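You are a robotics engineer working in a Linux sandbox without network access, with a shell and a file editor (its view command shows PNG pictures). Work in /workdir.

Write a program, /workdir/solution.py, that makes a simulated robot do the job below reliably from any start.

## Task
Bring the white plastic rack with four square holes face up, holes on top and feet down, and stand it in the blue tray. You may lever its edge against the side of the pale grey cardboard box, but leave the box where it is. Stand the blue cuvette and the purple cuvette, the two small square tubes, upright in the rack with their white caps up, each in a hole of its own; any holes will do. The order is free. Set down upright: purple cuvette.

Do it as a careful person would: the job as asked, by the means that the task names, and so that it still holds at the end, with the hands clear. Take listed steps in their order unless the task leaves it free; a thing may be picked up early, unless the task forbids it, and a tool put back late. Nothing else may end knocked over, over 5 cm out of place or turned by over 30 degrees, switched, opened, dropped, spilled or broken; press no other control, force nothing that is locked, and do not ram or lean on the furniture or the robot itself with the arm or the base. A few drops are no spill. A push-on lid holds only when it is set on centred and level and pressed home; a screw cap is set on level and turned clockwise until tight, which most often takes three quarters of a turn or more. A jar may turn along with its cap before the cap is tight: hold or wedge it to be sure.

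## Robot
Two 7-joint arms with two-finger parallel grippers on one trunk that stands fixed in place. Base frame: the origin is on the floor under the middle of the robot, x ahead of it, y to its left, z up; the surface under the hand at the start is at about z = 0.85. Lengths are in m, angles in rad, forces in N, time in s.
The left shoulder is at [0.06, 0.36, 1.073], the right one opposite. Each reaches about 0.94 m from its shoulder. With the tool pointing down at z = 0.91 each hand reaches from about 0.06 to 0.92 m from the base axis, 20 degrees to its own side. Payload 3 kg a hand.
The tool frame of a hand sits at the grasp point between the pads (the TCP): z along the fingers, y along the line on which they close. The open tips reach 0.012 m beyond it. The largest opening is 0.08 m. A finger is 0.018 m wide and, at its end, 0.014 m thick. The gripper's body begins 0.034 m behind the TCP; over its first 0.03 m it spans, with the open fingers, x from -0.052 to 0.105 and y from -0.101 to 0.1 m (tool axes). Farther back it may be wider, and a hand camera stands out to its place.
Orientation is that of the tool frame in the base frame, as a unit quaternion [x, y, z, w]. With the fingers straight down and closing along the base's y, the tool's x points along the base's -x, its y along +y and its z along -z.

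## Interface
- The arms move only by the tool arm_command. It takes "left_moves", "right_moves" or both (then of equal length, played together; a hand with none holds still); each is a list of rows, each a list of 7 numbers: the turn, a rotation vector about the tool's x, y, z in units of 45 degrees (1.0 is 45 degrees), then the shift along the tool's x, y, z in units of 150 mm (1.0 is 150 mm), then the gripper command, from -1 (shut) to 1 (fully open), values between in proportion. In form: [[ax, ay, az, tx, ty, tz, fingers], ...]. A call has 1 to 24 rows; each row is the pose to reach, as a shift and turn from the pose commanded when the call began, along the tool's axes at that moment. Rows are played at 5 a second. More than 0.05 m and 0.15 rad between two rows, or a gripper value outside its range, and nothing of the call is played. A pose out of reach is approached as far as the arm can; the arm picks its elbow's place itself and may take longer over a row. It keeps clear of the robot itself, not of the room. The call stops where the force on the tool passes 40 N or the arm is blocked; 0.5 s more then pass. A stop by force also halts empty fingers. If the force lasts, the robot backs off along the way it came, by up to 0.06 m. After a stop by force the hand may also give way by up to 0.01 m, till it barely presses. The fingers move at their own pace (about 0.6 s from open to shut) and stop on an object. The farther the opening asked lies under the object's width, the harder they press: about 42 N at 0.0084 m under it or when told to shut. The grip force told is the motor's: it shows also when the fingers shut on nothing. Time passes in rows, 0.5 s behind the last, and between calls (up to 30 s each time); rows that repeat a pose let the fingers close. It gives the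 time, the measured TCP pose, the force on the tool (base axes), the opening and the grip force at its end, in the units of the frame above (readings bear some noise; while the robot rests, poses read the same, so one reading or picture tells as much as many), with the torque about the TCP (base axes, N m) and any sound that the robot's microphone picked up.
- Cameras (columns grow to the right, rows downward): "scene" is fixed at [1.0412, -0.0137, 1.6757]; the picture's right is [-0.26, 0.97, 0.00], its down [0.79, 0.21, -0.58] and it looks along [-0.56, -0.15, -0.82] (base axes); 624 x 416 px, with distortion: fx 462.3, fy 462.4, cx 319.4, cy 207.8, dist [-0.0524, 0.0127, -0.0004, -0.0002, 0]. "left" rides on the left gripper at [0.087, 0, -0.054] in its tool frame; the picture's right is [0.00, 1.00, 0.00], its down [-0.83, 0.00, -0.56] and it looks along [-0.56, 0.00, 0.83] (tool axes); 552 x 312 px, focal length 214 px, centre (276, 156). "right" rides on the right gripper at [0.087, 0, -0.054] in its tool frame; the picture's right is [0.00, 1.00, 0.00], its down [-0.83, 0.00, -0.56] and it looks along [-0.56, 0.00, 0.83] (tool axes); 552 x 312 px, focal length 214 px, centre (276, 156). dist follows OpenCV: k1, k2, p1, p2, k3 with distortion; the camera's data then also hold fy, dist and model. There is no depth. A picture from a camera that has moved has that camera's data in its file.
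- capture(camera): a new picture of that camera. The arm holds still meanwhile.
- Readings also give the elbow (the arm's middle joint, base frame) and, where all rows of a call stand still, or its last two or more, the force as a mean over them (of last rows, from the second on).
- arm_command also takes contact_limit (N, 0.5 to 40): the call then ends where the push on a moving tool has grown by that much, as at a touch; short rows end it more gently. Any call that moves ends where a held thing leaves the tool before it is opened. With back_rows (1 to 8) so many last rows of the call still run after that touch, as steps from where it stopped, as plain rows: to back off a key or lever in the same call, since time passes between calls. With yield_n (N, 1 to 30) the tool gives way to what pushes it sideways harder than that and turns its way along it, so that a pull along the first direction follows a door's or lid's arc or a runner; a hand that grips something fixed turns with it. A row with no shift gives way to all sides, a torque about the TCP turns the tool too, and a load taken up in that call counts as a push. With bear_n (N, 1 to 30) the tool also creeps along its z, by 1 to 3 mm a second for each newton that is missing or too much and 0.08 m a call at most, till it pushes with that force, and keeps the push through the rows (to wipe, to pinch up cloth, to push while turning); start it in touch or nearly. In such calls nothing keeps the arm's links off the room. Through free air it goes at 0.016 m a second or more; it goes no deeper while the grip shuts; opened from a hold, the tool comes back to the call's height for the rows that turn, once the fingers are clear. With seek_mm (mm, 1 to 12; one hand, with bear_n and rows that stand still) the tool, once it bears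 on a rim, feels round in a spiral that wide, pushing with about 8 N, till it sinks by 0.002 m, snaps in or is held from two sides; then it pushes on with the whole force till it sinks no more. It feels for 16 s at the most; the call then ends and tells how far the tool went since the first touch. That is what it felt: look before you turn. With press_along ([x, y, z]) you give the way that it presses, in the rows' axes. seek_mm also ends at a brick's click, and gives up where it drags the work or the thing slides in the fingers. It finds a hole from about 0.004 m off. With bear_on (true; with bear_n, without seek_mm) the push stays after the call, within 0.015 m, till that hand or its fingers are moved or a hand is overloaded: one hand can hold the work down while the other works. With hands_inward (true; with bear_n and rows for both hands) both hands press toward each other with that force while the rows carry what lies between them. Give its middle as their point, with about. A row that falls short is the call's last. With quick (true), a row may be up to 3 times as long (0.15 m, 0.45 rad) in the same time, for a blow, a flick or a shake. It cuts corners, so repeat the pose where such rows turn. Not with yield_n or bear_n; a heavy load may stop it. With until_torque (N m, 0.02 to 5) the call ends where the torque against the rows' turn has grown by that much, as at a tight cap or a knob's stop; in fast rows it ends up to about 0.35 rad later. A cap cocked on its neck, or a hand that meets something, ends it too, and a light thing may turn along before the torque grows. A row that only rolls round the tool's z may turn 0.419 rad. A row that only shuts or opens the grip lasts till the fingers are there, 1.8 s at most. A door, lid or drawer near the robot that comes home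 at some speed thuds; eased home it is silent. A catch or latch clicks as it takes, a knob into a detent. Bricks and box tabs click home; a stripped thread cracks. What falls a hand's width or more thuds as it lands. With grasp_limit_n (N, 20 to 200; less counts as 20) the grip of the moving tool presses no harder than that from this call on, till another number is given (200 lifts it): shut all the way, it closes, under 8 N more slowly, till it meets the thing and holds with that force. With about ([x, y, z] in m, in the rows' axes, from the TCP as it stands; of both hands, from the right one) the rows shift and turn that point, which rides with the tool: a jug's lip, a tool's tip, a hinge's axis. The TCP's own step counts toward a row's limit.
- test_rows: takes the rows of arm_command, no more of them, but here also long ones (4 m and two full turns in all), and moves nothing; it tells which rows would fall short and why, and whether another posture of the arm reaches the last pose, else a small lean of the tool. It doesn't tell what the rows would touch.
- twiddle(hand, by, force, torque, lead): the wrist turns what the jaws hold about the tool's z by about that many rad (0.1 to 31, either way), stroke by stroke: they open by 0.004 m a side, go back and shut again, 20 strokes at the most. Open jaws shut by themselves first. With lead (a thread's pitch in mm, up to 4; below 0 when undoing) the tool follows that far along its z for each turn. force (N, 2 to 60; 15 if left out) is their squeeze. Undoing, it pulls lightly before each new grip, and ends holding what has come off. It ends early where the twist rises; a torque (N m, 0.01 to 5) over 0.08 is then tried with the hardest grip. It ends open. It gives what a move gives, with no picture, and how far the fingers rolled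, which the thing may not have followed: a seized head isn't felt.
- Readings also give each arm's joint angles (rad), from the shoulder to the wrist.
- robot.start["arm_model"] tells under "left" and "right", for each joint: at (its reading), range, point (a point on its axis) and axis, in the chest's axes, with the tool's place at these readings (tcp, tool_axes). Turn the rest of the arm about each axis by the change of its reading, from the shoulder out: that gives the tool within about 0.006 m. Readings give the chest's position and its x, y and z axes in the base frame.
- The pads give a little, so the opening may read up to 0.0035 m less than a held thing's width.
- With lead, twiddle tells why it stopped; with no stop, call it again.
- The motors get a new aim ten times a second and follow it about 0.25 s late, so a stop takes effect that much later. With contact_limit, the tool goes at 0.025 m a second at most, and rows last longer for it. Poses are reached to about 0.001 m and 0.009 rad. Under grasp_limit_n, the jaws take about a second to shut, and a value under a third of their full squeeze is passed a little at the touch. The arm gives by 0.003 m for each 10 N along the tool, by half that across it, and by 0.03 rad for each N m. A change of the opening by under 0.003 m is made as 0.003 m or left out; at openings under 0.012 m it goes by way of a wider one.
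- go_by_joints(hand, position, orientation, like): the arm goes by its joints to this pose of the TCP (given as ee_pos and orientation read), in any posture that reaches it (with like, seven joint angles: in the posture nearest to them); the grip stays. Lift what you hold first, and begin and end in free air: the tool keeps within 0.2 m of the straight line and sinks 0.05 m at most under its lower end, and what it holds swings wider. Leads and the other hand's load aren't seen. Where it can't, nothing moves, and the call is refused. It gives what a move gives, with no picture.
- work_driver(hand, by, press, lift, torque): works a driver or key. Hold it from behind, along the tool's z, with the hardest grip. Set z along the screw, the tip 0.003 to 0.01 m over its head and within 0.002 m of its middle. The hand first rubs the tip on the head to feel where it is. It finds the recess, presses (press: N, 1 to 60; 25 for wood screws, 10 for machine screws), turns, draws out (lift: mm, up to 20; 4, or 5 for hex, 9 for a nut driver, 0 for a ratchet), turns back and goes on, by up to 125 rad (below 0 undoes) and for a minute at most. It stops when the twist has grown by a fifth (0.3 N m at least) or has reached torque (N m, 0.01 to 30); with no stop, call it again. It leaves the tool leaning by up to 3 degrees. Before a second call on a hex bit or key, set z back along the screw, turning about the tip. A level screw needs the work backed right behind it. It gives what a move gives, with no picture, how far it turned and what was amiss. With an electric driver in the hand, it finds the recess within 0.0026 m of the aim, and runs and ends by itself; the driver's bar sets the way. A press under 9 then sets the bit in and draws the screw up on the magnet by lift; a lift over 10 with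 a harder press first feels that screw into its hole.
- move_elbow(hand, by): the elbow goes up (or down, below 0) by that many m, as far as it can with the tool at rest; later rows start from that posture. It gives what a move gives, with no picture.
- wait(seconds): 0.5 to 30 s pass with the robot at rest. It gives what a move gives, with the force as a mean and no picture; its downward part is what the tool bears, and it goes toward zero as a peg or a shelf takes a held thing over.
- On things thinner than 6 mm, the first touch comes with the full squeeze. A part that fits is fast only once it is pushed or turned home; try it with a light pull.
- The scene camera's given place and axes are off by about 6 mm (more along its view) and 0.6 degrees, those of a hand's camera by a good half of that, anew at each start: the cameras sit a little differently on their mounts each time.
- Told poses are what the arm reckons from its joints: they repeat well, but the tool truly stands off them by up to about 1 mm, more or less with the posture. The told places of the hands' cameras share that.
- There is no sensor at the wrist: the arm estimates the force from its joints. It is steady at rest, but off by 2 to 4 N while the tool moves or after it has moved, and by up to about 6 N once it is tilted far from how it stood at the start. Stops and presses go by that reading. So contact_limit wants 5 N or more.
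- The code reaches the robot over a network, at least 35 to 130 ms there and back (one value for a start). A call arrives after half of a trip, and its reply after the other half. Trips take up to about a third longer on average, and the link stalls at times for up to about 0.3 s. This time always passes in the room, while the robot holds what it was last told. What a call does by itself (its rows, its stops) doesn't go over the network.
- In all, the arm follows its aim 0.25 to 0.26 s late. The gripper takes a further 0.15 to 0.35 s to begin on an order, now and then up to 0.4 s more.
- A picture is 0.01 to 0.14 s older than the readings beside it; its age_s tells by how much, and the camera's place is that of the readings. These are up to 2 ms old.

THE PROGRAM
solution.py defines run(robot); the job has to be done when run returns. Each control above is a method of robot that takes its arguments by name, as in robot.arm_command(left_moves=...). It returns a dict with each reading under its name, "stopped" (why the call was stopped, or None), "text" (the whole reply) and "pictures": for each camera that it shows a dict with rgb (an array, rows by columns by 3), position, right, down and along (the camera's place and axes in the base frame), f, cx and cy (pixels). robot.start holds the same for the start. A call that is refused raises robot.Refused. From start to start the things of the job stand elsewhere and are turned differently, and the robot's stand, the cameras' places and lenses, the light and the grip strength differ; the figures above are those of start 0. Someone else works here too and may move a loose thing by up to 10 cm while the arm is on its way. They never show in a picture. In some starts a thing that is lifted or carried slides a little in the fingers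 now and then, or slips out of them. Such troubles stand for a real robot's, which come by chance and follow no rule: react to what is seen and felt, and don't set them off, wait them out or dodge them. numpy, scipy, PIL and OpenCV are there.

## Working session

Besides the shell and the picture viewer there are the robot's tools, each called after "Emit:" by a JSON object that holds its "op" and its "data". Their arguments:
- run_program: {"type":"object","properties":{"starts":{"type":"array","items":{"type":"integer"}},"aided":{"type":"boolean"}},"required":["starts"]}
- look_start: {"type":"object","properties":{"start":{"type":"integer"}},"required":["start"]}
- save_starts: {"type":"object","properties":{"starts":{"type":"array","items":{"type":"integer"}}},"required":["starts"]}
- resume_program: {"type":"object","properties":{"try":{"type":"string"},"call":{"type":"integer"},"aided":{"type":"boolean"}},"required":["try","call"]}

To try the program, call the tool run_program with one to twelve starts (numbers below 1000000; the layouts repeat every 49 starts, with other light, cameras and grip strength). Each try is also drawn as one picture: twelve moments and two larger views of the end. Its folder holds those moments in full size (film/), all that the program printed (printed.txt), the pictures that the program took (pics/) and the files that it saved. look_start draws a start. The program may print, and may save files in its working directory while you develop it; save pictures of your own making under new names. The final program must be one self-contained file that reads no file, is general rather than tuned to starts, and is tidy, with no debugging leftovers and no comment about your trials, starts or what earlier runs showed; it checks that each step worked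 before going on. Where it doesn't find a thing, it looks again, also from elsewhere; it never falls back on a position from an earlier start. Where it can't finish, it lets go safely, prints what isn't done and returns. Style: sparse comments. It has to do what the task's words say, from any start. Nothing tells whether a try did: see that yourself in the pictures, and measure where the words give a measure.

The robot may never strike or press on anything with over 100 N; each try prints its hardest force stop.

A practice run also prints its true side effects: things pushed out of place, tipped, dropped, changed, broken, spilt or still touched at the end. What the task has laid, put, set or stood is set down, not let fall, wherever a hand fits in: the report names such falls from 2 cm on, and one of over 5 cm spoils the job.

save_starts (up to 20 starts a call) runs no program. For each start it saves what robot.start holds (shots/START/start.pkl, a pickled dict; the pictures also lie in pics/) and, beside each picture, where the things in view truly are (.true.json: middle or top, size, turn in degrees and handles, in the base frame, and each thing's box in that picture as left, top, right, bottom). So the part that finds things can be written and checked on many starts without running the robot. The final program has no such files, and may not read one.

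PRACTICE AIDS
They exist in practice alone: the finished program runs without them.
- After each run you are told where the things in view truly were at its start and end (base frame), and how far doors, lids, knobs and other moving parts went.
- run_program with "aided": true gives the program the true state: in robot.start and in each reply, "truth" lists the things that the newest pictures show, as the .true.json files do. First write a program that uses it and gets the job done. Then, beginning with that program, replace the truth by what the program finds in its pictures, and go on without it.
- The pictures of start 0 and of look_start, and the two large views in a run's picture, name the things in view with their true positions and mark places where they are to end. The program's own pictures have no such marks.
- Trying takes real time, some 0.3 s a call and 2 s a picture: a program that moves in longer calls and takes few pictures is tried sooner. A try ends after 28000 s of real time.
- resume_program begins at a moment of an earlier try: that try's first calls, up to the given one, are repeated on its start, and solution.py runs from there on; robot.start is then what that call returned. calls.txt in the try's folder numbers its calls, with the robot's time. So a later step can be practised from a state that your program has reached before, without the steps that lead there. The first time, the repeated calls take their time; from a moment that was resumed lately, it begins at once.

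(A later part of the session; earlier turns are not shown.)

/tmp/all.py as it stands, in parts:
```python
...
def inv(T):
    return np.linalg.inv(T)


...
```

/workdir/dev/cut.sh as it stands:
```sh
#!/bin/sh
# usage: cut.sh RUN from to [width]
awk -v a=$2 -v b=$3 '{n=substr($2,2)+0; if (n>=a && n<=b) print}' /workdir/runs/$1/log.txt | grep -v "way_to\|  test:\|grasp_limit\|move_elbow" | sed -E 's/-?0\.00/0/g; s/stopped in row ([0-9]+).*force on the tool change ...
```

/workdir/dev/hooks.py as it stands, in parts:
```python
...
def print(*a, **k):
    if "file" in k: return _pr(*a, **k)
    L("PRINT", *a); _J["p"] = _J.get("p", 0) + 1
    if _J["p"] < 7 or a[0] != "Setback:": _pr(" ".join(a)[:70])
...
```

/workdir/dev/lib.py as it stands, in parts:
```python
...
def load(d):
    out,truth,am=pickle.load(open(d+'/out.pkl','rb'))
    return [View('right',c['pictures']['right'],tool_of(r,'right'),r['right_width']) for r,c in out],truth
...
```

```bash
cd /workdir && sh dev/cut.sh 016_start45 130 200 190 | head -50; echo ......; sh dev/cut.sh 016_start45 440 640 190 | head -90
```

```text
 207.1 c130 refit purple d[ 0.3 0.9 -0.2] r[0.1 0. 0.9] q0.89/52 ERR[0.4 1.2 0.2] tilt89 
 208.0 c132 right {9} z0.8650 e1.26 w0.0309 0.0 [-0.3, 0.5, 0.4] []
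 215.9 c137 in_hand purple (-16.3 -0.1 18.2|x 0.90 0 -0.44 z -0.44 0 -0.90) d[-0. -0.1 0. ] r[0. 0.6 0. ] q0.37/14 ERR[0.3 1.1 0. ] tilt89 
 215.9 c138 plan_place right bench (541.6 -220.0 876.0|x 0 0 1.00 z -0.50 -0.87 0) tool (536.8 -228.3 933.5|x 0.21 0.37 0.91 z 0.45 0.78 -0.42) top 0.963 
 221.2 c140 in_hand purple (-16.2 -0.5 18.4|x 0.90 0 -0.43 z -0.43 0 -0.90) d[ 0.1 -0.5 0.2] r[0. 0.4 0.1] q0.83/15 ERR[0.3 0.9 1.4] tilt1 
 221.2 c141 right {9} z0.9226 e1.38 w0.0123 26.7 [0.7, 2.8, 1.3] []
 223.3 c143 in_hand purple (-16.2 -1.2 18.5|x 0.90 0 -0.43 z -0.43 0 -0.90) d[ 0. -0.7 0.1] r[ 0. -0. 0.1] q0.76/17 ERR[-0.9 0.1 0.9] tilt1 
 223.3 c144 right {6} z0.8997 e1.36 w0.0123 25.8 [0.5, 1.9, 1.6] ["touch 21
 228.2 c144 lower 1.2 
 233.2 c148 refit purple d[0.3 1.6 0.1] r[-0.1 0. 0.8] q0.91/52 ERR[0.9 0.6 0.1] tilt0 
 233.2 c155 plan_pick right purple at (541.9 -218.4 876.1|x 0 0 1.00 z -0.49 -0.87 0) tool (541.9 -218.4 890.1|x -0.49 -0.87 0 z 0 0 -1.00) grip (-0.0 -0.0 14.0|x 0 0 -1.00 z 1.00 0 0) open 
 241.4 c158 refit purple d[-0.7 -0.7 -0. ] r[-0. 0. -1.] q0.94/52 ERR[ 0.2 -0.1 0. ] tilt0 
 242.3 c160 right {9} z0.8901 e1.35 w0.0312 0.0 [0.1, 1.5, 0.7] []
 248.5 c163 in_hand purple (-0.4 0.1 12.6|x -0.01 0 -1.00 z 1.00 0 -0.01) d[-0. 0.1 -1.3] r[ 0.1 0.3 -0. ] q0.50/33 ERR[ 0.2 -0.1 -0.1] tilt5 
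 248.5 c164 plan_place right hole (753.3 6.9 882.8|x 0 0 1.00 z -1.00 -0.07 0) tool (752.8 6.8 955.4|x -1.00 -0.07 -0.01 z 0.01 0 -1.00) top 1.025 
 257.5 c168 in_hand purple (-0.6 0.4 13.1|x -0.01 0 -1.00 z 1.00 0 -0.01) d[-0.2 0.3 0.5] r[ 0. 0. -0.] q0.66/34 ERR[ 0.2 -0.6 0.6] tilt4 
 257.5 c168 refit rack d[-2.4 0.4 -0.1] r[ 0. -0.1 -0.2] q0.83/80 ERR[-0.1 0.4 -0.3] tilt0 
 257.5 c169 right {9} z0.9174 e1.19 w0.0144 26.1 [-0.6, 0.3, 0.6] []
 260.3 c170 in_hand purple (-5.2 -0.6 14.1|x 0.16 0 -0.99 z 0.99 0 0.16) d[-4.7 -0.9 1. ] r[ 0.1 -9.6 0. ] q0.64/36 ERR[ 4.9 -0.4 -0.7] tilt3 
 260.3 c170 refit rack d[ 0.4 0. -0.2] r[ 0. -0.1 0.1] q0.82/49 ERR[ 0.3 0.5 -0.5] tilt0 
 260.3 c171 right {9} z0.9186 e1.11 w0.0144 26.3 [0.5, 0.4, 0.5] []
 263.8 c174 in_hand purple (-4.9 -0.7 14.0|x 0.16 0 -0.99 z 0.99 0 0.16) d[ 0.3 -0.2 -0.1] r[0.1 0. 0. ] q0.61/36 ERR[ 4.5 -1. -0.9] tilt9 
 263.8 c174 refit rack d[-0.2 0.1 -0.1] r[ 0. -0.1 -0. ] q0.85/46 ERR[ 0.2 0.5 -0.7] tilt0 
 265.3 c176 right {} z0.9185 e1.13 w0.0144 25.4 [0.2, 1.3, 0.2] ['right hand out of reach, approached as far as the arm can: row 1 (row 1: the arm is stretched; short by 03 m and 0.017 rad)'
 266.1 c177 right {6} z0.9136 e1.10 w0.0147 25.9 [0.0, 0.4, 1.4] ["touch 7
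 268.2 c177 lower 16.8 
 268.2 c178 right {} z0.9136 e1.09 w0.0144 25.7 [0.3, 0.9, 0.6] ['right hand out of reach, approached as far as the arm can: row 1 (row 1: the arm is stretched; short by 03 m and 0.0 rad)']
 269.0 c179 right {9} z0.9152 e1.09 w0.0144 25.9 [-0.2, 0.8, -0.4] ['right hand out of reach, approached as far as the arm can: row 2 (row 2: the arm is stretched; short by 05 m and 0.0 rad)
 269.9 c180 right {} z0.9171 e1.10 w0.0144 25.7 [-0.8, 0.4, 0.0] ['right hand out of reach, approached as far as the arm can: row 1 (row 1: the arm is stretched; short by 05 m and 0.0 rad)']
 270.7 c181 right {} z0.9164 e1.10 w0.0144 25.8 [-0.8, 0.2, -0.4] ['right hand out of reach, approached as far as the arm can: row 1 (row 1: the arm is stretched; short by 05 m and 0.0 rad)'
 271.7 c181 PRINT Setback: the hand falls short of its goal
 271.7 c182 right {} z0.9432 e1.12 w0.0144 25.3 [-0.1, 1.2, 0.2] ['right hand out of reach, approached as far as the arm can: row 3 (row 3: the arm is stretched; short by 0.014 m and 0.0 rad
 275.9 c186 in_hand purple (2.5 0.4 11.3|x 0.01 0 -1.00 z 1.00 0 0.01) d[ 7.5 1.2 -2.7] r[ 0. 8.5 -0.1] q0.66/33 ERR[-2.7 -0.7 2.1] tilt2 
 280.0 c189 in_hand purple (-5.2 -0.8 21.5|x 0.12 0.01 -0.99 z 0.99 -0.01 0.12) d[-7.8 -1.2 10.1] r[ 0.2 -6.2 -0.3] q0.66/37 ERR[ 2.3 4.5 -7.3] tilt2 
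 286.9 c193 in_hand purple (-5.6 -0.5 21.5|x 0.12 0.01 -0.99 z 0.99 -0.01 0.12) d[-0.4 0.3 0. ] r[ 0.1 -0.2 -0. ] q0.68/35 ERR[ 4.2 -4.1 -7.7] tilt2 
 286.9 c193 identify 3v missing [] box:0.97/116 tray:0.98/180 rack:0.79/202 ERR[ 0.5 -0.1 -0.1] tilt0 blue:0.90/85 ERR[0.2 0.5 0. ] tilt0 undone ['purple'] 
 286.9 c194 plan_place right hole (785.5 9.0 882.9|x 0 0 1.00 z -0.07 1.00 0) tool (785.6 12.0 964.9|x -0.06 0.99 0.12 z 0 0.12 -0.99) top 1.010 
 291.3 c197 right {} z0.9647 e1.12 w0.0147 26.1 [0.6, 0.4, 0.9] ['right hand out of reach, approached as far as the arm can: row 1 (row 1: the arm is stretched; short by 05 m and 0.0 rad)']
 292.9 c199 in_hand purple (-5.5 -0.7 21.7|x 0.12 0.01 -0.99 z 0.99 -0.01 0.12) d[ 0.1 -0.2 0.2] r[-0. -0.1 -0. ] q0.62/37 ERR[-0.5 -4.4 -8.6] tilt8 
 292.9 c199 refit rack d[-0.5 0.3 -0.3] r[-0. 0.1 -0.1] q0.85/116 ERR[ 0.1 0.2 -0.4] tilt0 
 292.9 c200 right {9} z0.9271 e1.12 w0.0147 25.8 [-0.8, -0.1, 0.8] []
......
 583.1 c442 right {6} z0.9137 e1.13 w0.0141 26.2 [-0.5, 1.0, 0.0] ["touch 9
 585.5 c442 lower 16.7 
 586.4 c444 right {9} z0.9198 e1.14 w0.0141 26.3 [-0.2, 0.2, 0.6] []
 588.7 c447 in_hand purple (-2.8 -0.2 14.7|x -0.03 0.02 -1.00 z 1.00 -0.02 -0.03) d[ 0.2 -0. 0.3] r[ 0. 0. -0.] q0.80/35 ERR[ 1.8 -0. -0.5] tilt3 
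 588.7 c447 refit rack d[ 0.4 0.4 -0.1] r[ 0. -0. 0.] q0.90/73 ERR[-0.6 0.6 -0.4] tilt0 
 588.7 c448 right {9} z0.9187 e1.14 w0.0141 26.4 [1.0, 0.0, 1.4] []
 590.7 c450 in_hand purple (-2.3 -0.2 14.2|x -0.03 0.02 -1.00 z 1.00 -0.02 -0.03) d[ 0.5 -0. -0.5] r[-0. 0.1 -0. ] q0.81/35 ERR[ 1.7 -0.2 -0.2] tilt3 
 590.7 c450 refit rack d[ 0. -0.1 0. ] r[0. 0. 0.] q0.91/70 ERR[-0.6 0.5 -0.4] tilt0 
 592.4 c453 right {6} z0.9136 e1.13 w0.0141 26.0 [1.4, -0.8, 0.2] ["touch 9
 594.8 c453 lower 16.8 
 595.7 c455 right {9} z0.9191 e1.12 w0.0141 26.1 [0.7, 0.5, 0.3] []
 598.0 c458 in_hand purple (-2.4 -0.0 14.5|x -0.03 0.02 -1.00 z 1.00 -0.02 -0.03) d[-0.1 0.2 0.3] r[ 0. -0.1 -0. ] q0.84/34 ERR[ 1.7 0.3 -0.6] tilt3 
 598.0 c458 refit rack d[-0.2 0. 0.1] r[ 0. -0. -0.] q0.91/66 ERR[-0.8 0.5 -0.3] tilt0 
 599.7 c461 right {6} z0.9135 e1.12 w0.0141 26.4 [0.0, 0.0, 0.2] ["touch 9
 602.1 c461 lower 16.3 
 603.0 c463 right {9} z0.9187 e1.12 w0.0141 26.1 [-0.4, 0.0, -0.4] []
 604.6 c465 in_hand purple (-2.8 -0.0 13.8|x -0.03 0.02 -1.00 z 1.00 -0.02 -0.03) d[-0.4 0. -0.7] r[ 0. -0.2 -0. ] q0.83/34 ERR[ 1.7 -0.2 0.2] tilt3 
 604.6 c465 refit rack d[ 0.3 -0. 0.2] r[-0. 0. -0.1] q0.87/76 ERR[-0.5 0.5 -0.1] tilt0 
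 606.2 c468 right {6} z0.9136 e1.12 w0.0141 25.3 [0.0, 1.0, 1.2] ["touch 9
 608.6 c468 lower 16.9 
 609.5 c470 right {9} z0.9188 e1.13 w0.0141 26.3 [-0.3, 1.7, 0.0] []
 611.9 c473 in_hand purple (-2.5 0.0 14.1|x -0.03 0.02 -1.00 z 1.00 -0.02 -0.03) d[0.3 0.1 0.3] r[-0. -0. -0.] q0.82/33 ERR[ 1.2 0.2 -0.8] tilt3 
 611.9 c473 refit rack d[-0.1 0.3 -0.1] r[ 0. -0. 0.1] q0.88/73 ERR[-0.6 0.8 -0.2] tilt0 
 613.6 c476 right {6} z0.9135 e1.12 w0.0141 26.0 [-0.9, 0.2, 0.9] ["touch 9
 616.0 c476 lower 16.6 
 616.9 c477 PRINT Setback: the purple does not go into its hole
 621.7 c482 in_hand purple (-2.6 0.1 13.9|x -0.03 0.02 -1.00 z 1.00 -0.02 -0.03) d[-0.2 0. -0.2] r[ 0. -0.1 -0. ] q0.80/33 ERR[ 1.2 0.2 -0.4] tilt1 
 626.7 c486 in_hand purple (-3.0 -0.4 14.4|x -0.02 0.02 -1.00 z 1.00 -0.02 -0.02) d[-0.4 -0.4 0.4] r[ 0. -0.2 -0.1] q0.70/35 ERR[ 1.1 1.3 -1. ] tilt1 
 635.5 c493 in_hand purple (-2.6 -0.1 14.1|x -0.02 0.02 -1.00 z 1.00 -0.02 -0.02) d[ 0.4 0.2 -0.2] r[-0.1 0. -0. ] q0.79/35 ERR[ 0.8 -0.8 -0.4] tilt1 
 635.5 c493 identify 3v missing [] box:0.90/102 tray:0.98/193 rack:0.78/235 ERR[ 0.6 0.4 -0.3] tilt0 blue:0.91/110 ERR[-0.1 0.1 0.1] tilt0 undone ['purple'] 
 635.5 c494 plan_place right hole (752.6 7.3 882.7|x 0 0 1.00 z -1.00 -0.06 0) tool (749.6 7.1 956.8|x -1.00 -0.04 -0.03 z 0.02 0.02 -1.00) top 1.010 
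 641.0 c498 in_hand purple (-2.4 -0.1 14.1|x -0.02 0.02 -1.00 z 1.00 -0.03 -0.02) d[0.3 0.1 0. ] r[-0.1 -0. -0. ] q0.79/35 ERR[ 1.6 -0.8 -0.2] tilt2 
 641.0 c498 refit rack d[-0.2 0.1 -0.2] r[ 0. -0.1 0. ] q0.84/79 ERR[ 0.4 0.5 -0.5] tilt0 
 641.0 c499 right {9} z0.9181 e1.20 w0.0141 26.3 [-0.2, -0.2, -0.5] []
 645.5 c502 in_hand purple (-4.9 -0.6 13.6|x 0.19 0.02 -0.98 z 0.98 -0.03 0.19) d[-2.6 -0.5 -0.5] r[ 0.3 -12.2 0. ] q0.87/32 ERR[4. 0.1 0.7] tilt3 
 645.5 c502 refit rack d[ 0.1 -0. -0.1] r[ 0. -0.1 -0.1] q0.82/52 ERR[ 0.5 0.5 -0.6] tilt0 
 645.5 c502 PRINT Setback: the purple is no longer over its hole
 650.5 c507 in_hand purple (-4.9 -0.3 13.0|x 0.19 0.02 -0.98 z 0.98 -0.03 0.19) d[ 0. 0.2 -0.6] r[-0.1 0.1 -0. ] q0.69/33 ERR[3.8 0.4 0.5] tilt1 
 654.1 c510 in_hand purple (-4.6 -0.9 13.3|x 0.19 0.02 -0.98 z 0.98 -0.03 0.19) d[ 0.3 -0.5 0.2] r[ 0. 0.1 -0. ] q0.57/31 ERR[2. 2.8 0.5] tilt1 
 660.3 c514 in_hand purple (-1.3 -0.4 14.2|x -0.01 0.02 -1.00 z 1.00 -0.03 -0.02) d[3.3 0.4 1. ] r[ 0.1 11.7 -0.4] q0.84/34 ERR[0.7 0.1 0.5] tilt1 
 660.3 c514 identify 3v missing [] box:0.97/114 tray:0.98/180 rack:0.80/209 ERR[ 0.5 0.1 -0.2] tilt0 blue:0.84/77 ERR[ 0.3 -0.1 0. ] tilt0 undone ['purple'] 
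 660.3 c515 plan_place right hole (752.5 7.0 882.8|x 0 0 1.00 z 1.00 0.06 0) tool (754.1 6.9 957.0|x 1.00 0.03 -0.02 z -0.01 -0.02 -1.00) top 1.010 
 673.6 c522 in_hand purple (-1.7 -0.5 13.7|x -0.01 0.02 -1.00 z 1.00 -0.03 -0.01) d[-0.3 -0.1 -0.5] r[-0.1 -0.4 -0. ] q0.76/35 ERR[0.3 0.7 0.5] tilt3 
 673.6 c522 refit rack d[0.6 0.3 0. ] r[-0. -0.1 0.1] q0.89/117 ERR[ 1.1 0.4 -0.1] tilt0 
 673.6 c523 right {9} z0.9189 e1.17 w0.0138 25.7 [0.2, 1.3, 0.3] []
 678.0 c526 in_hand purple (-1.4 -1.0 13.8|x -0.01 0.02 -1.00 z 1.00 -0.03 -0.01) d[ 0.2 -0.4 0. ] r[-0. -0. -0.] q0.78/35 ERR[-0.3 0.6 0.7] tilt2 
 678.0 c526 refit rack d[-0.1 -0. 0.2] r[-0. -0. -0.] q0.87/86 ERR[1. 0.3 0. ] tilt0 
 680.2 c529 right {6} z0.9135 e1.17 w0.0138 26.2 [-0.2, 0.5, 1.7] ["touch 9
 682.6 c529 lower 16.7 
 683.6 c531 right {9} z0.9184 e1.17 w0.0138 25.8 [0.6, 0.4, 0.2] []
 686.0 c534 in_hand purple (-1.7 -0.8 13.5|x -0.01 0.02 -1.00 z 1.00 -0.03 -0.01) d[-0.3 0.2 -0.2] r[-0.1 0. -0. ] q0.79/34 ERR[-0.5 0.4 0. ] tilt2 
 686.0 c534 refit rack d[0.1 0. 0.1] r[ 0. -0.1 0. ] q0.87/84 ERR[1.1 0.4 0.2] tilt0 
 688.2 c537 right {6} z0.9135 e1.17 w0.0138 25.8 [1.1, 0.5, 1.2] ["touch 9
 690.5 c537 lower 16.8 
 691.5 c539 right {9} z0.9189 e1.17 w0.0138 26.1 [0.1, 0.1, -0.7] []
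 692.2 c540 in_hand purple (-1.6 -0.6 13.7|x 0 0.02 -1.00 z 1.00 -0.04 -0.01) d[0.1 0.2 0.1] r[ 0. -0.1 -0. ] q0.83/35 ERR[0.3 1.1 0.2] tilt2 
 692.2 c540 refit rack d[ 0. 0. -0.1] r[ 0. -0. 0.] q0.90/82 ERR[1.1 0.4 0.1] tilt0 
 693.9 c543 right {6} z0.9136 e1.17 w0.0138 26.3 [-0.5, 1.0, 0.6] ["touch 9
 696.2 c543 lower 16.9 
 697.2 c545 right {9} z0.9185 e1.17 w0.0138 25.8 [0.7, 1.0, -0.4] []
 699.5 c548 in_hand purple (-1.4 -1.0 13.5|x -0.01 0.02 -1.00 z 1.00 -0.04 -0.01) d[ 0.2 -0.4 -0.2] r[-0.1 0.1 -0. ] q0.80/34 ERR[-0.2 0.6 0.9] tilt2 
 699.5 c548 refit rack d[-0.2 0.1 -0. ] r[-0. 0. -0.1] q0.89/82 ERR[1. 0.5 0.1] tilt0 
 701.2 c551 right {6} z0.9134 e1.17 w0.0135 25.8 [0.0, 0.0, -0.1] ["touch 9
 703.6 c551 lower 16.9 
 704.5 c553 right {9} z0.9185 e1.18 w0.0135 25.8 [-1.8, -0.6, 1.0] []
 706.9 c556 in_hand purple (-1.5 -0.9 13.6|x 0 0.02 -1.00 z 1.00 -0.04 -0.01) d[-0.1 0.1 0.1] r[-0.1 -0.1 -0. ] q0.85/34 ERR[-0.2 1. 0.8] tilt2 
 706.9 c556 refit rack d[ 0.2 -0.2 0.1] r[ 0. -0. 0.2] q0.87/84 ERR[1.1 0.4 0.1] tilt0 
 708.5 c559 right {6} z0.9137 e1.18 w0.0135 26.1 [0.6, 0.5, 0.0] ["touch 9
 711.0 c559 lower 17.1 
 712.2 c561 right {9} z0.9180 e1.17 w0.0135 25.8 [0.3, -0.4, -0.7] []
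 714.5 c564 in_hand purple (-1.5 -0.8 13.6|x 0 0.02 -1.00 z 1.00 -0.04 0) d[-0. 0. 0.] r[-0. -0.1 -0. ] q0.86/34 ERR[0.6 0.3 0.5] tilt2 
 714.5 c564 refit rack d[ 0.1 -0. 0. ] r[ 0. -0. -0.1] q0.88/85 ERR[1.2 0.3 0.1] tilt0 
 716.2 c567 right {6} z0.8968 e1.17 w0.0135 25.8 [0.1, 2.0, 0.1] ["touch 22
 721.4 c567 lower 0.2 
 744.5 c584 seek rack 3v (769.5 25.7 863.6|x 1.00 0.03 0 z 0 0 1.00) q0.78/327 ERR[ 0.5 0.7 -0.4] tilt0 [2.1s]
 744.5 c584 seek purple 3v (718.1 23.8 882.9|x -0.02 -0.02 1.00 z 1.00 0.03 0.02) q0.55/82 ERR[ 22.1 3.8 -84.1] tilt1 
 744.5 c584 identify 3v missing ['purple'] box:0.90/101 tray:0.90/260 rack:0.84/354 ERR[ 0.5 0.7 -0.4] tilt0 blue:0.87/123 ERR[ 0.7 0.4 -0.1] tilt0 undone ['purple'] [2.4s]
 761.5 c598 seek purple 4v (719.0 24.1 882.7|x -0.01 -0.02 1.00 z 1.00 0.03 0.01) q0.42/159 ERR[ -31. 163.1 -273.3] tilt1 
 761.5 c598 identify 4v missing ['purple'] box:0.91/322 tray:0.95/335 rack:0.89/431 ERR[ 1.3 0.9 -0.3] tilt0 blue:0.80/168 ERR[ 2. 0.6 -0.2] tilt0 undone ['purple'] 
 777.9 c611 seek purple 3v (718.2 24.0 882.8|x -0.02 -0.03 1.00 z 1.00 0.03 0.02) q0.57/76 ERR[ 7.2 -2. -83.2] tilt1 
 777.9 c611 identify 3v missing ['purple'] box:0.83/100 tray:0.91/289 rack:0.88/356 ERR[ 0.4 0.9 -0.4] tilt0 blue:0.90/115 ERR[ 0.8 0.5 -0.1] tilt0 undone ['purple'] 
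 795.5 c625 seek purple 4v (719.8 24.5 882.6|x 0 -0.01 1.00 z 1.00 0.04 0) q0.40/93 ERR[ 304.8 156.5 -183.4] tilt1 [1.0s]
 795.5 c625 identify 4v missing ['purple'] box:0.94/186 tray:0.98/192 rack:0.83/266 ERR[ 1.7 1.4 -0.2] tilt0 blue:0.89/100 ERR[ 2.8 1.4 -0.4] tilt0 undone ['purple'] [1.2s]
 803.3 c631 seek purple 2v (935.1 -49.8 862.2|x 0.21 0.92 -0.32 z 0.32 0.24 0.92) q0.55/52 ERR[ 242.1 400.2 -223.8] tilt1 
 803.3 c631 identify 2v missing ['purple'] box:0.95/183 tray:0.95/79 rack:0.84/67 ERR[ 2.8 8.1 -3.8] tilt0 blue:0.83/56 ERR[ 3.2 8.9 -4.1] tilt0 undone ['purple'] 
 803.3 c631 PRINT Setback: not found: purple
```

```bash
cd /workdir && awk '{n=substr($2,2)+0; if (n>=565 && n<=584) print}' runs/016_start45/log.txt | cut -c1-220; sed -n 566,590p runs/016_start45/calls.txt | cut -c1-160; OMP_NUM_THREADS=1 python3 - <<'E'
import pickle
d,am=pickle.load(open('runs/016_start45/dump.pkl','rb'))
for x in d:
    if 555<x['n']<900:
        t=x['truth'].get('purple cuvette')
        import numpy as np
        print(x['n'],x['width'],None if not t else (np.round((np.linalg.inv(x['tool'])@np.r_[t['centre'],1])[:3]*1000,1),t['centre'],t['tilt']))
E
```

```text
 716.2 c567    arm_command right {'contact_limit': 6} z0.8968 e1.17 w0.0135 25.8 [0.1, 2.0, 0.1] ["stopped in row 22 (right hand): the force on the tool changed by as much as was asked; the commanded pose now lies on the
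 721.4 c567 lower 0.2 
 726.5 c572    move_elbow right {} z0.9518 e1.18 w0.0504 0.0 [0.4, 1.0, -0.2] ['right hand out of reach, approached as far as the arm can: row 1']
 737.3 c578 way_to NONE (817.7 -39.2 980.0|x 0.71 -0.71 0.00 z 0.00 0.00 -1.00) q[ 0.4  0.8 -0.   1.1  0.   1.2 -0.9] 
 737.3 c578 way_to NONE (859.3 -80.8 1050.0|x 0.71 -0.71 0.00 z 0.00 0.00 -1.00) q[ 0.4  0.8 -0.   1.1  0.   1.2 -0.9] 
 737.3 c578 way_to NONE (918.7 -140.2 1150.0|x 0.71 -0.71 0.00 z 0.00 0.00 -1.00) q[ 0.4  0.8 -0.   1.1  0.   1.2 -0.9] 
 737.3 c578 way_to NONE (837.4 8.3 980.0|x 1.00 -0.00 0.00 z 0.00 0.00 -1.00) q[ 0.4  0.8 -0.   1.1  0.   1.2 -0.9] 
 737.3 c578 way_to NONE (896.2 8.3 1050.0|x 1.00 -0.00 0.00 z 0.00 0.00 -1.00) q[ 0.4  0.8 -0.   1.1  0.   1.2 -0.9] 
 737.3 c578 way_to NONE (980.2 8.3 1150.0|x 1.00 -0.00 0.00 z 0.00 0.00 -1.00) q[ 0.4  0.8 -0.   1.1  0.   1.2 -0.9] 
 741.8 c581    move_elbow right {} z1.0498 e1.22 w0.0795 0.1 [-0.7, 0.8, 0.3] ['right hand out of reach, approached as far as the arm can: row 1']
 743.7 c583    move_elbow right {} z0.9803 e1.22 w0.0795 0.1 [-0.9, 0.6, 0.0] ['right hand out of reach, approached as far as the arm can: row 1']
 744.5 c584 seek rack 3v (769.5 25.7 863.6|x 1.00 0.03 -0.00 z 0.00 0.00 1.00) q0.78/327 ERR[ 0.5  0.7 -0.4] tilt0 [2.1s]
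 744.5 c584 seek purple 3v (718.1 23.8 882.9|x -0.02 -0.02 1.00 z 1.00 0.03 0.02) q0.55/82 ERR[ 22.1   3.8 -84.1] tilt1 
 744.5 c584 identify 3v missing ['purple'] box:0.90/101 tray:0.90/260 rack:0.84/354 ERR[ 0.5  0.7 -0.4] tilt0 blue:0.87/123 ERR[ 0.7  0.4 -0.1] tilt0 undone ['purple'] [2.4s]
566 716.2 s arm_command
567 721.4 s arm_command
568 723.1 s arm_command
569 725.0 s arm_command
570 726.5 s arm_command
571 726.7 s test_rows
572 727.5 s move_elbow
573 731.3 s arm_command
574 733.7 s arm_command
575 733.8 s capture
576 734.1 s test_rows
577 737.3 s arm_command
578 737.4 s capture
579 737.8 s test_rows
580 741.8 s arm_command
581 742.7 s move_elbow
582 743.7 s arm_command
583 744.5 s move_elbow
584 744.6 s capture
585 747.2 s test_rows
586 748.1 s move_elbow
587 751.1 s arm_command
588 751.2 s capture
589 751.3 s test_rows
590 753.3 s arm_command
556 0.0135 (array([-1.3,  0.1, 14.4]), [0.754, 0.005, 0.904], 2)
564 0.0135 (array([-2.1, -0.5, 14.1]), [0.753, 0.009, 0.905], 2)
575 0.0795 (array([ -1.7, -32.7,  13.6]), [0.715, -0.041, 0.966], 1)
578 0.0795 (array([ -1.5, -32.6,  14.3]), [0.785, -0.063, 0.966], 1)
584 0.0795 (array([ -1. , -32.9,  13.4]), [0.696, 0.02, 0.967], 1)
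588 0.0795 (array([ -1.8, -33.9,  13.3]), [0.472, -0.205, 1.185], 1)
591 0.0795 (array([ -0.9, -32.6,  14. ]), [0.496, -0.042, 1.187], 1)
595 0.0795 (array([ -1.9, -32.8,  13.7]), [0.653, -0.358, 1.157], 0)
598 0.0795 (array([ -1.6, -32.7,  13.8]), [0.75, -0.139, 1.156], 1)
602 0.0795 (array([ -1.1, -32.3,  13.6]), [0.728, -0.034, 0.966], 1)
606 0.0795 (array([ -1.6, -32.6,  13.7]), [0.798, -0.056, 0.966], 1)
611 0.0795 (array([ -1.8, -32.7,  14.2]), [0.711, 0.026, 0.966], 1)
616 0.0795 (array([ -1.7, -32.8,  14. ]), [0.603, -0.167, 1.066], 1)
619 0.0795 (array([ -1.6, -32.4,  13.8]), [0.512, -0.273, 1.067], 1)
622 0.0795 (array([ -1.7, -33.2,  14.2]), [0.502, -0.453, 1.086], 1)
625 0.0795 (array([ -1.2, -32.1,  13.1]), [0.415, -0.132, 1.066], 1)
628 0.0795 (array([ -1.7, -33.5,  13. ]), [0.833, -0.418, 1.106], 1)
631 0.0795 (array([ -1.3, -31.9,  13.4]), [0.693, -0.45, 1.086], 1)
635 0.0795 (array([ -1.6, -32.2,  13.9]), [0.699, -0.041, 0.966], 1)
638 0.0795 (array([ -1.6, -32.3,  14.3]), [0.769, -0.065, 0.965], 1)
642 0.0795 (array([ -1.8, -32.6,  13.6]), [0.682, 0.018, 0.967], 1)
645 0.0795 (array([ -1.9, -32.5,  13.6]), [0.473, -0.202, 1.186], 1)
648 0.0795 (array([ -2.2, -33.2,  14. ]), [0.496, -0.042, 1.185], 0)
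652 0.0795 (array([ -1.5, -33.2,  13.4]), [0.653, -0.359, 1.157], 1)
655 0.0795 (array([ -2.1, -33.6,  13.7]), [0.749, -0.137, 1.156], 1)
659 0.0795 (array([ -1.2, -32.9,  13.2]), [0.728, -0.034, 0.966], 1)
663 0.0795 (array([ -1.5, -32.7,  13.6]), [0.798, -0.058, 0.967], 0)
670 0.0795 (array([ -1.6, -33.2,  14. ]), [0.71, 0.025, 0.966], 0)
675 0.0795 (array([ -2.3, -32.9,  13.2]), [0.603, -0.168, 1.067], 1)
678 0.0795 (array([ -1.5, -32.8,  14. ]), [0.512, -0.272, 1.066], 1)
681 0.0795 (array([ -1.8, -33.3,  13.6]), [0.503, -0.453, 1.087], 1)
684 0.0795 (array([ -1.8, -32.3,  13.8]), [0.417, -0.133, 1.066], 0)
688 0.0795 (array([ -1.9, -32.7,  14.4]), [0.832, -0.418, 1.106], 0)
691 0.0795 (array([ -1.4, -32.4,  13.9]), [0.693, -0.45, 1.085], 1)
695 0.0795 (array([ -1.2, -32.4,  13.6]), [0.471, -0.203, 1.186], 0)
698 0.0795 (array([ -1.4, -33.3,  13.8]), [0.494, -0.042, 1.187], 0)
702 0.0795 (array([ -1.9, -32.4,  14.3]), [0.652, -0.359, 1.156], 1)
705 0.0795 (array([ -1.9, -33.1,  13.6]), [0.75, -0.137, 1.156], 0)
709 0.0795 (array([ -1.4, -32.2,  13.6]), [0.728, -0.033, 0.966], 0)
713 0.0795 (array([ -1.7, -33.1,  14. ]), [0.798, -0.057, 0.967], 1)
720 0.0795 (array([ -1.5, -33. ,  13.5]), [0.71, 0.026, 0.967], 0)
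725 0.0795 (array([ -1.5, -33.1,  13.7]), [0.604, -0.167, 1.067], 1)
728 0.0795 (array([ -1.4, -32.3,  14.1]), [0.512, -0.273, 1.065], 0)
731 0.0795 (array([ -2. , -33.1,  14.5]), [0.503, -0.453, 1.086], 1)
735 0.0795 (array([ -1.7, -33.2,  14.1]), [0.416, -0.133, 1.066], 1)
738 0.0795 (array([ -2. , -32.7,  14.2]), [0.834, -0.417, 1.106], 1)
742 0.0795 (array([ -1.8, -32.4,  13.9]), [0.693, -0.45, 1.086], 0)
746 0.0795 (array([ -1.7, -33.1,  14. ]), [0.473, -0.203, 1.186], 1)
749 0.0795 (array([ -1.9, -33. ,  13.8]), [0.495, -0.042, 1.187], 1)
753 0.0795 (array([ -2.2, -32.4,  13.4]), [0.653, -0.358, 1.157], 1)
756 0.0795 (array([ -2.1, -32.8,  14.2]), [0.748, -0.139, 1.155], 0)
760 0.0795 (array([ -1.9, -32.1,  13.3]), [0.728, -0.033, 0.966], 1)
764 0.0795 (array([ -1.8, -32.5,  14.1]), [0.798, -0.056, 0.966], 0)
771 0.0795 (array([ -1.9, -32.6,  13.2]), [0.711, 0.026, 0.967], 1)
776 0.0795 (array([ -1.3, -32.6,  13.5]), [0.605, -0.168, 1.067], 1)
779 0.0795 (array([ -2. , -32.2,  13.7]), [0.511, -0.273, 1.066], 0)
782 0.0795 (array([ -2. , -32.8,  14.3]), [0.503, -0.453, 1.086], 0)
785 0.0795 (array([ 49. , -51.2, 268.6]), [0.362, -0.142, 0.811], 98)
789 0.0795 (array([ 158.3, 1624.5, 1115. ]), [-0.826, -0.574, 0.006], 89)
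793 0.0795 (array([1465.6,  360.8, 1100.1]), [-0.826, -0.574, 0.006], 89)
797 0.0795 (array([1301.6, -394.9, 1189.9]), [-0.826, -0.574, 0.006], 89)
800 0.0795 (array([  441.3, -1385.8,  1196.9]), [-0.826, -0.574, 0.006], 89)
803 0.0795 (array([ 224.2, 1440.4, 1166.5]), [-0.826, -0.574, 0.006], 89)
807 0.0795 (array([-1336.9,   917.8,  1158.9]), [-0.826, -0.574, 0.006], 89)
811 0.0795 (array([1633.5, -162.6,  981.3]), [-0.826, -0.574, 0.006], 89)
815 0.0795 (array([ 912.5, 1404.6,  974.1]), [-0.826, -0.574, 0.006], 89)
822 0.0795 (array([  915.4, -1402.1,   975.7]), [-0.826, -0.574, 0.006], 89)
827 0.0795 (array([-1343. ,   608. ,  1074.1]), [-0.826, -0.574, 0.006], 89)
830 0.0795 (array([  71. , 1339.8, 1070.4]), [-0.826, -0.574, 0.006], 89)
833 0.0795 (array([1326.8, -149. , 1094. ]), [-0.826, -0.574, 0.006], 89)
836 0.0795 (array([1139.6, -685.3, 1078.3]), [-0.826, -0.574, 0.006], 89)
840 0.0795 (array([ 155. , 1625.3, 1115.9]), [-0.826, -0.574, 0.006], 89)
844 0.0795 (array([1463.3,  372.5, 1100.1]), [-0.826, -0.574, 0.006], 89)
848 0.0795 (array([1297. , -396.2, 1196.3]), [-0.826, -0.574, 0.006], 89)
851 0.0795 (array([  430.7, -1390.5,  1194.9]), [-0.826, -0.574, 0.006], 89)
854 0.0795 (array([ 209.3, 1450.7, 1160.4]), [-0.826, -0.574, 0.006], 89)
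857 0.0795 (array([-1330.9,   914.1,  1167.5]), [-0.826, -0.574, 0.006], 89)
861 0.0795 (array([1637.1, -159.2,  979.5]), [-0.826, -0.574, 0.006], 89)
865 0.0795 (array([ 909.2, 1409.5,  971. ]), [-0.826, -0.574, 0.006], 89)
872 0.0795 (array([  906.9, -1409.1,   974.9]), [-0.826, -0.574, 0.006], 89)
```

```bash
cd /workdir && awk '{n=substr($2,2)+0; if (n>=158 && n<=166) print}' runs/016_start45/log.txt | cut -c1-260; OMP_NUM_THREADS=1 python3 - <<'E'
import pickle,glob,numpy as np
np.set_printoptions(precision=2,suppress=True)
rows=[]
for f in sorted(glob.glob('runs/0*/dump.pkl')):
    try: d=pickle.load(open(f,'rb'))[0]
    except Exception as e: continue
    prev=None
    for x in d:
        h=x['held'].get(x['hand'])
        cur=h[0] if h else None
        if cur in('purple','blue') and prev!=cur:
            g=h[1]
            rows.append((f[5:-9],x['n'],cur,round(x['width']*1000,1),(g[:3,3]*1000).round(0),g[:3,0].round(2)))
        prev=cur
ws=np.array([r[3] for r in rows]); print(len(ws),np.unique(ws,return_counts=True))
for r in rows:
    if r[3]>12.8 or r[3]<11: print(r)
E
```

```text
 241.4 c158 refit purple d[-0.7 -0.7 -0. ] r[-0.  0. -1.] q0.94/52 ERR[ 0.2 -0.1  0. ] tilt0 
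 242.3 c160    arm_command right {'contact_limit': 9} z0.8901 e1.35 w0.0312 0.0 [0.1, 1.5, 0.7] []
 245.1 c161    arm_command right {'grasp_limit_n': 28} z0.8900 e1.35 w0.0138 25.9 [0.7, 0.9, 1.2] []
 248.5 c163 in_hand purple (-0.4 0.1 12.6|x -0.01 0.00 -1.00 z 1.00 -0.00 -0.01) d[-0.   0.1 -1.3] r[ 0.1  0.3 -0. ] q0.50/33 ERR[ 0.2 -0.1 -0.1] tilt5 
 248.5 c164 plan_place right hole (753.3 6.9 882.8|x -0.00 -0.00 1.00 z -1.00 -0.07 -0.00) tool (752.8 6.8 955.4|x -1.00 -0.07 -0.01 z 0.01 0.00 -1.00) top 1.025 
209 (array([ 6.9,  7.1, 11.2, 11.6, 11.9, 12. , 12.1, 12.2, 12.3, 12.4, 12.5,
       12.6, 12.7, 12.9, 13. , 13.1, 14.1, 14.8, 51.3]), array([ 1,  1,  1,  2,  7, 21,  8, 63, 29, 19,  9,  2,  1,  7, 24, 11,  1,
        1,  1]))
('007_start0', 166, 'purple', 6.9, array([16.,  0.,  7.]), array([-1., -0.,  0.]))
('007_start0', 267, 'purple', 7.1, array([-15.,  -0.,  13.]), array([ 0.97,  0.  , -0.26]))
('008_start4', 222, 'blue', 13.0, array([ 0., -0., 22.]), array([-0.01,  0.  , -1.  ]))
('008_start5', 193, 'purple', 13.0, array([ 0.,  0., 23.]), array([ 0.,  0., -1.]))
('008_start5', 227, 'purple', 13.0, array([ 0.,  0., 22.]), array([ 0., -0., -1.]))
('009_start13', 73, 'blue', 13.1, array([-0.,  0., 14.]), array([-0.,  0., -1.]))
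('009_start6', 120, 'blue', 13.0, array([-0.,  0., 14.]), array([ 0., -0., -1.]))
('009_start6', 171, 'purple', 13.0, array([-0., -0., 14.]), array([-0., -0., -1.]))
('009_start7', 149, 'blue', 12.9, array([ 0., -0., 14.]), array([-0.,  0., -1.]))
('009_start7', 182, 'blue', 12.9, array([-0.,  0., 14.]), array([-0.,  0., -1.]))
('010_start11', 113, 'purple', 13.1, array([-0.,  0., 14.]), array([ 0., -0., -1.]))
('010_start2', 158, 'purple', 13.0, array([-0., -0., 14.]), array([ 0., -0., -1.]))
('010_start23', 161, 'purple', 12.9, array([ 0., -0., 14.]), array([ 0., -0., -1.]))
('010_start26', 125, 'blue', 13.0, array([ 0., -0., 13.]), array([ 0.,  0., -1.]))
('010_start38', 163, 'blue', 51.3, array([-0.,  0.,  7.]), array([-0.,  1.,  0.]))
('010_start38', 200, 'blue', 13.0, array([ 0.,  0., 15.]), array([-0.01,  0.  , -1.  ]))
('011_start11', 120, 'blue', 13.1, array([ 3.,  0., 13.]), array([-0.35, -0.  , -0.94]))
('011_start11', 178, 'purple', 13.1, array([-1.,  0., 15.]), array([-0.,  0., -1.]))
('011_start2', 68, 'blue', 13.0, array([-0., -0., 14.]), array([ 0.,  0., -1.]))
('011_start38', 131, 'blue', 13.0, array([ 0.,  0., 14.]), array([ 0.01, -0.  , -1.  ]))
('011_start41', 98, 'blue', 13.0, array([-3.,  0., 14.]), array([ 0.34,  0.  , -0.94]))
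('011_start41', 154, 'purple', 13.0, array([ 0.,  0., 14.]), array([ 0.,  0., -1.]))
('011_start6', 185, 'purple', 13.0, array([-0.,  0., 14.]), array([ 0.,  0., -1.]))
('011_start7', 94, 'blue', 12.9, array([ 0., -0., 14.]), array([-0., -0., -1.]))
('015_start21', 87, 'blue', 13.1, array([ 1., -0., 15.]), array([ 0.,  0., -1.]))
('015_start21', 154, 'purple', 13.1, array([ 1.,  0., 14.]), array([-0.,  0., -1.]))
('015_start21', 289, 'blue', 13.1, array([ 0.,  0., 14.]), array([ 0.,  0., -1.]))
('015_start22', 92, 'blue', 13.1, array([-0., -0., 14.]), array([-0., -0., -1.]))
('015_start22', 197, 'purple', 13.1, array([ 1.,  0., 14.]), array([-0.,  0., -1.]))
('015_start25', 98, 'blue', 13.0, array([ 0.,  0., 14.]), array([ 0.,  0., -1.]))
('015_start32', 107, 'blue', 13.0, array([-0., -0., 13.]), array([ 0., -0., -1.]))
('015_start38', 116, 'purple', 13.0, array([-0.,  0., 14.]), array([ 0.01, -0.  , -1.  ]))
('015_start4', 76, 'blue', 13.0, array([ 0.,  0., 14.]), array([ 0., -0., -1.]))
('015_start4', 135, 'purple', 13.0, array([ 1., -0., 14.]), array([-0., -0., -1.]))
('015_start9', 126, 'purple', 13.0, array([-0., -0., 14.]), array([ 0., -0., -1.]))
('016_start13', 69, 'purple', 13.1, array([-0., -0., 14.]), array([-0.,  0., -1.]))
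('016_start16', 167, 'purple', 13.1, array([-2.,  0., 14.]), array([ 0.18,  0.  , -0.98]))
('016_start24', 141, 'purple', 12.9, array([ 0.,  0., 14.]), array([-0., -0., -1.]))
('016_start24', 162, 'purple', 12.9, array([-0.,  0., 14.]), array([-0.,  0., -1.]))
('016_start26', 117, 'blue', 13.0, array([ 0., -0., 14.]), array([-0., -0., -1.]))
('016_start26', 205, 'purple', 13.0, array([-0., -0., 15.]), array([ 0., -0., -1.]))
('016_start29', 124, 'purple', 13.0, array([ 0.,  0., 14.]), array([-0.01, -0.  , -1.  ]))
('016_start34', 106, 'blue', 14.8, array([ 0.,  0., 14.]), array([ 0., -0., -1.]))
('016_start34', 480, 'purple', 12.9, array([ 0.,  0., 15.]), array([-0.,  0., -1.]))
('016_start43', 104, 'blue', 13.0, array([ 0.,  0., 15.]), array([-0.,  0., -1.]))
('016_start43', 163, 'purple', 13.0, array([ 0., -0., 15.]), array([-0., -0., -1.]))
('016_start45', 163, 'purple', 14.1, array([-0.,  0., 14.]), array([-0., -0., -1.]))
```

```bash
cd /workdir && OMP_NUM_THREADS=1 python3 dev/show.py /tmp/a.png 4 016_start45 158,226,160,326,300,3 163,226,160,326,300,3 168,226,160,326,300,3 564,226,160,326,300,3 575,150,160,250,300,3 588,150,160,250,300,3 016_start43 $(python3 -c "
import pickle
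d=pickle.load(open('/workdir/runs/016_start43/dump.pkl','rb'))[0]
print(' '.join('%d,226,160,326,300,3'%x['n'] for x in [x for x in d if x['held'].get('right',[0])[0]=='purple'][-2:]))")
```

```text
(no output)
```

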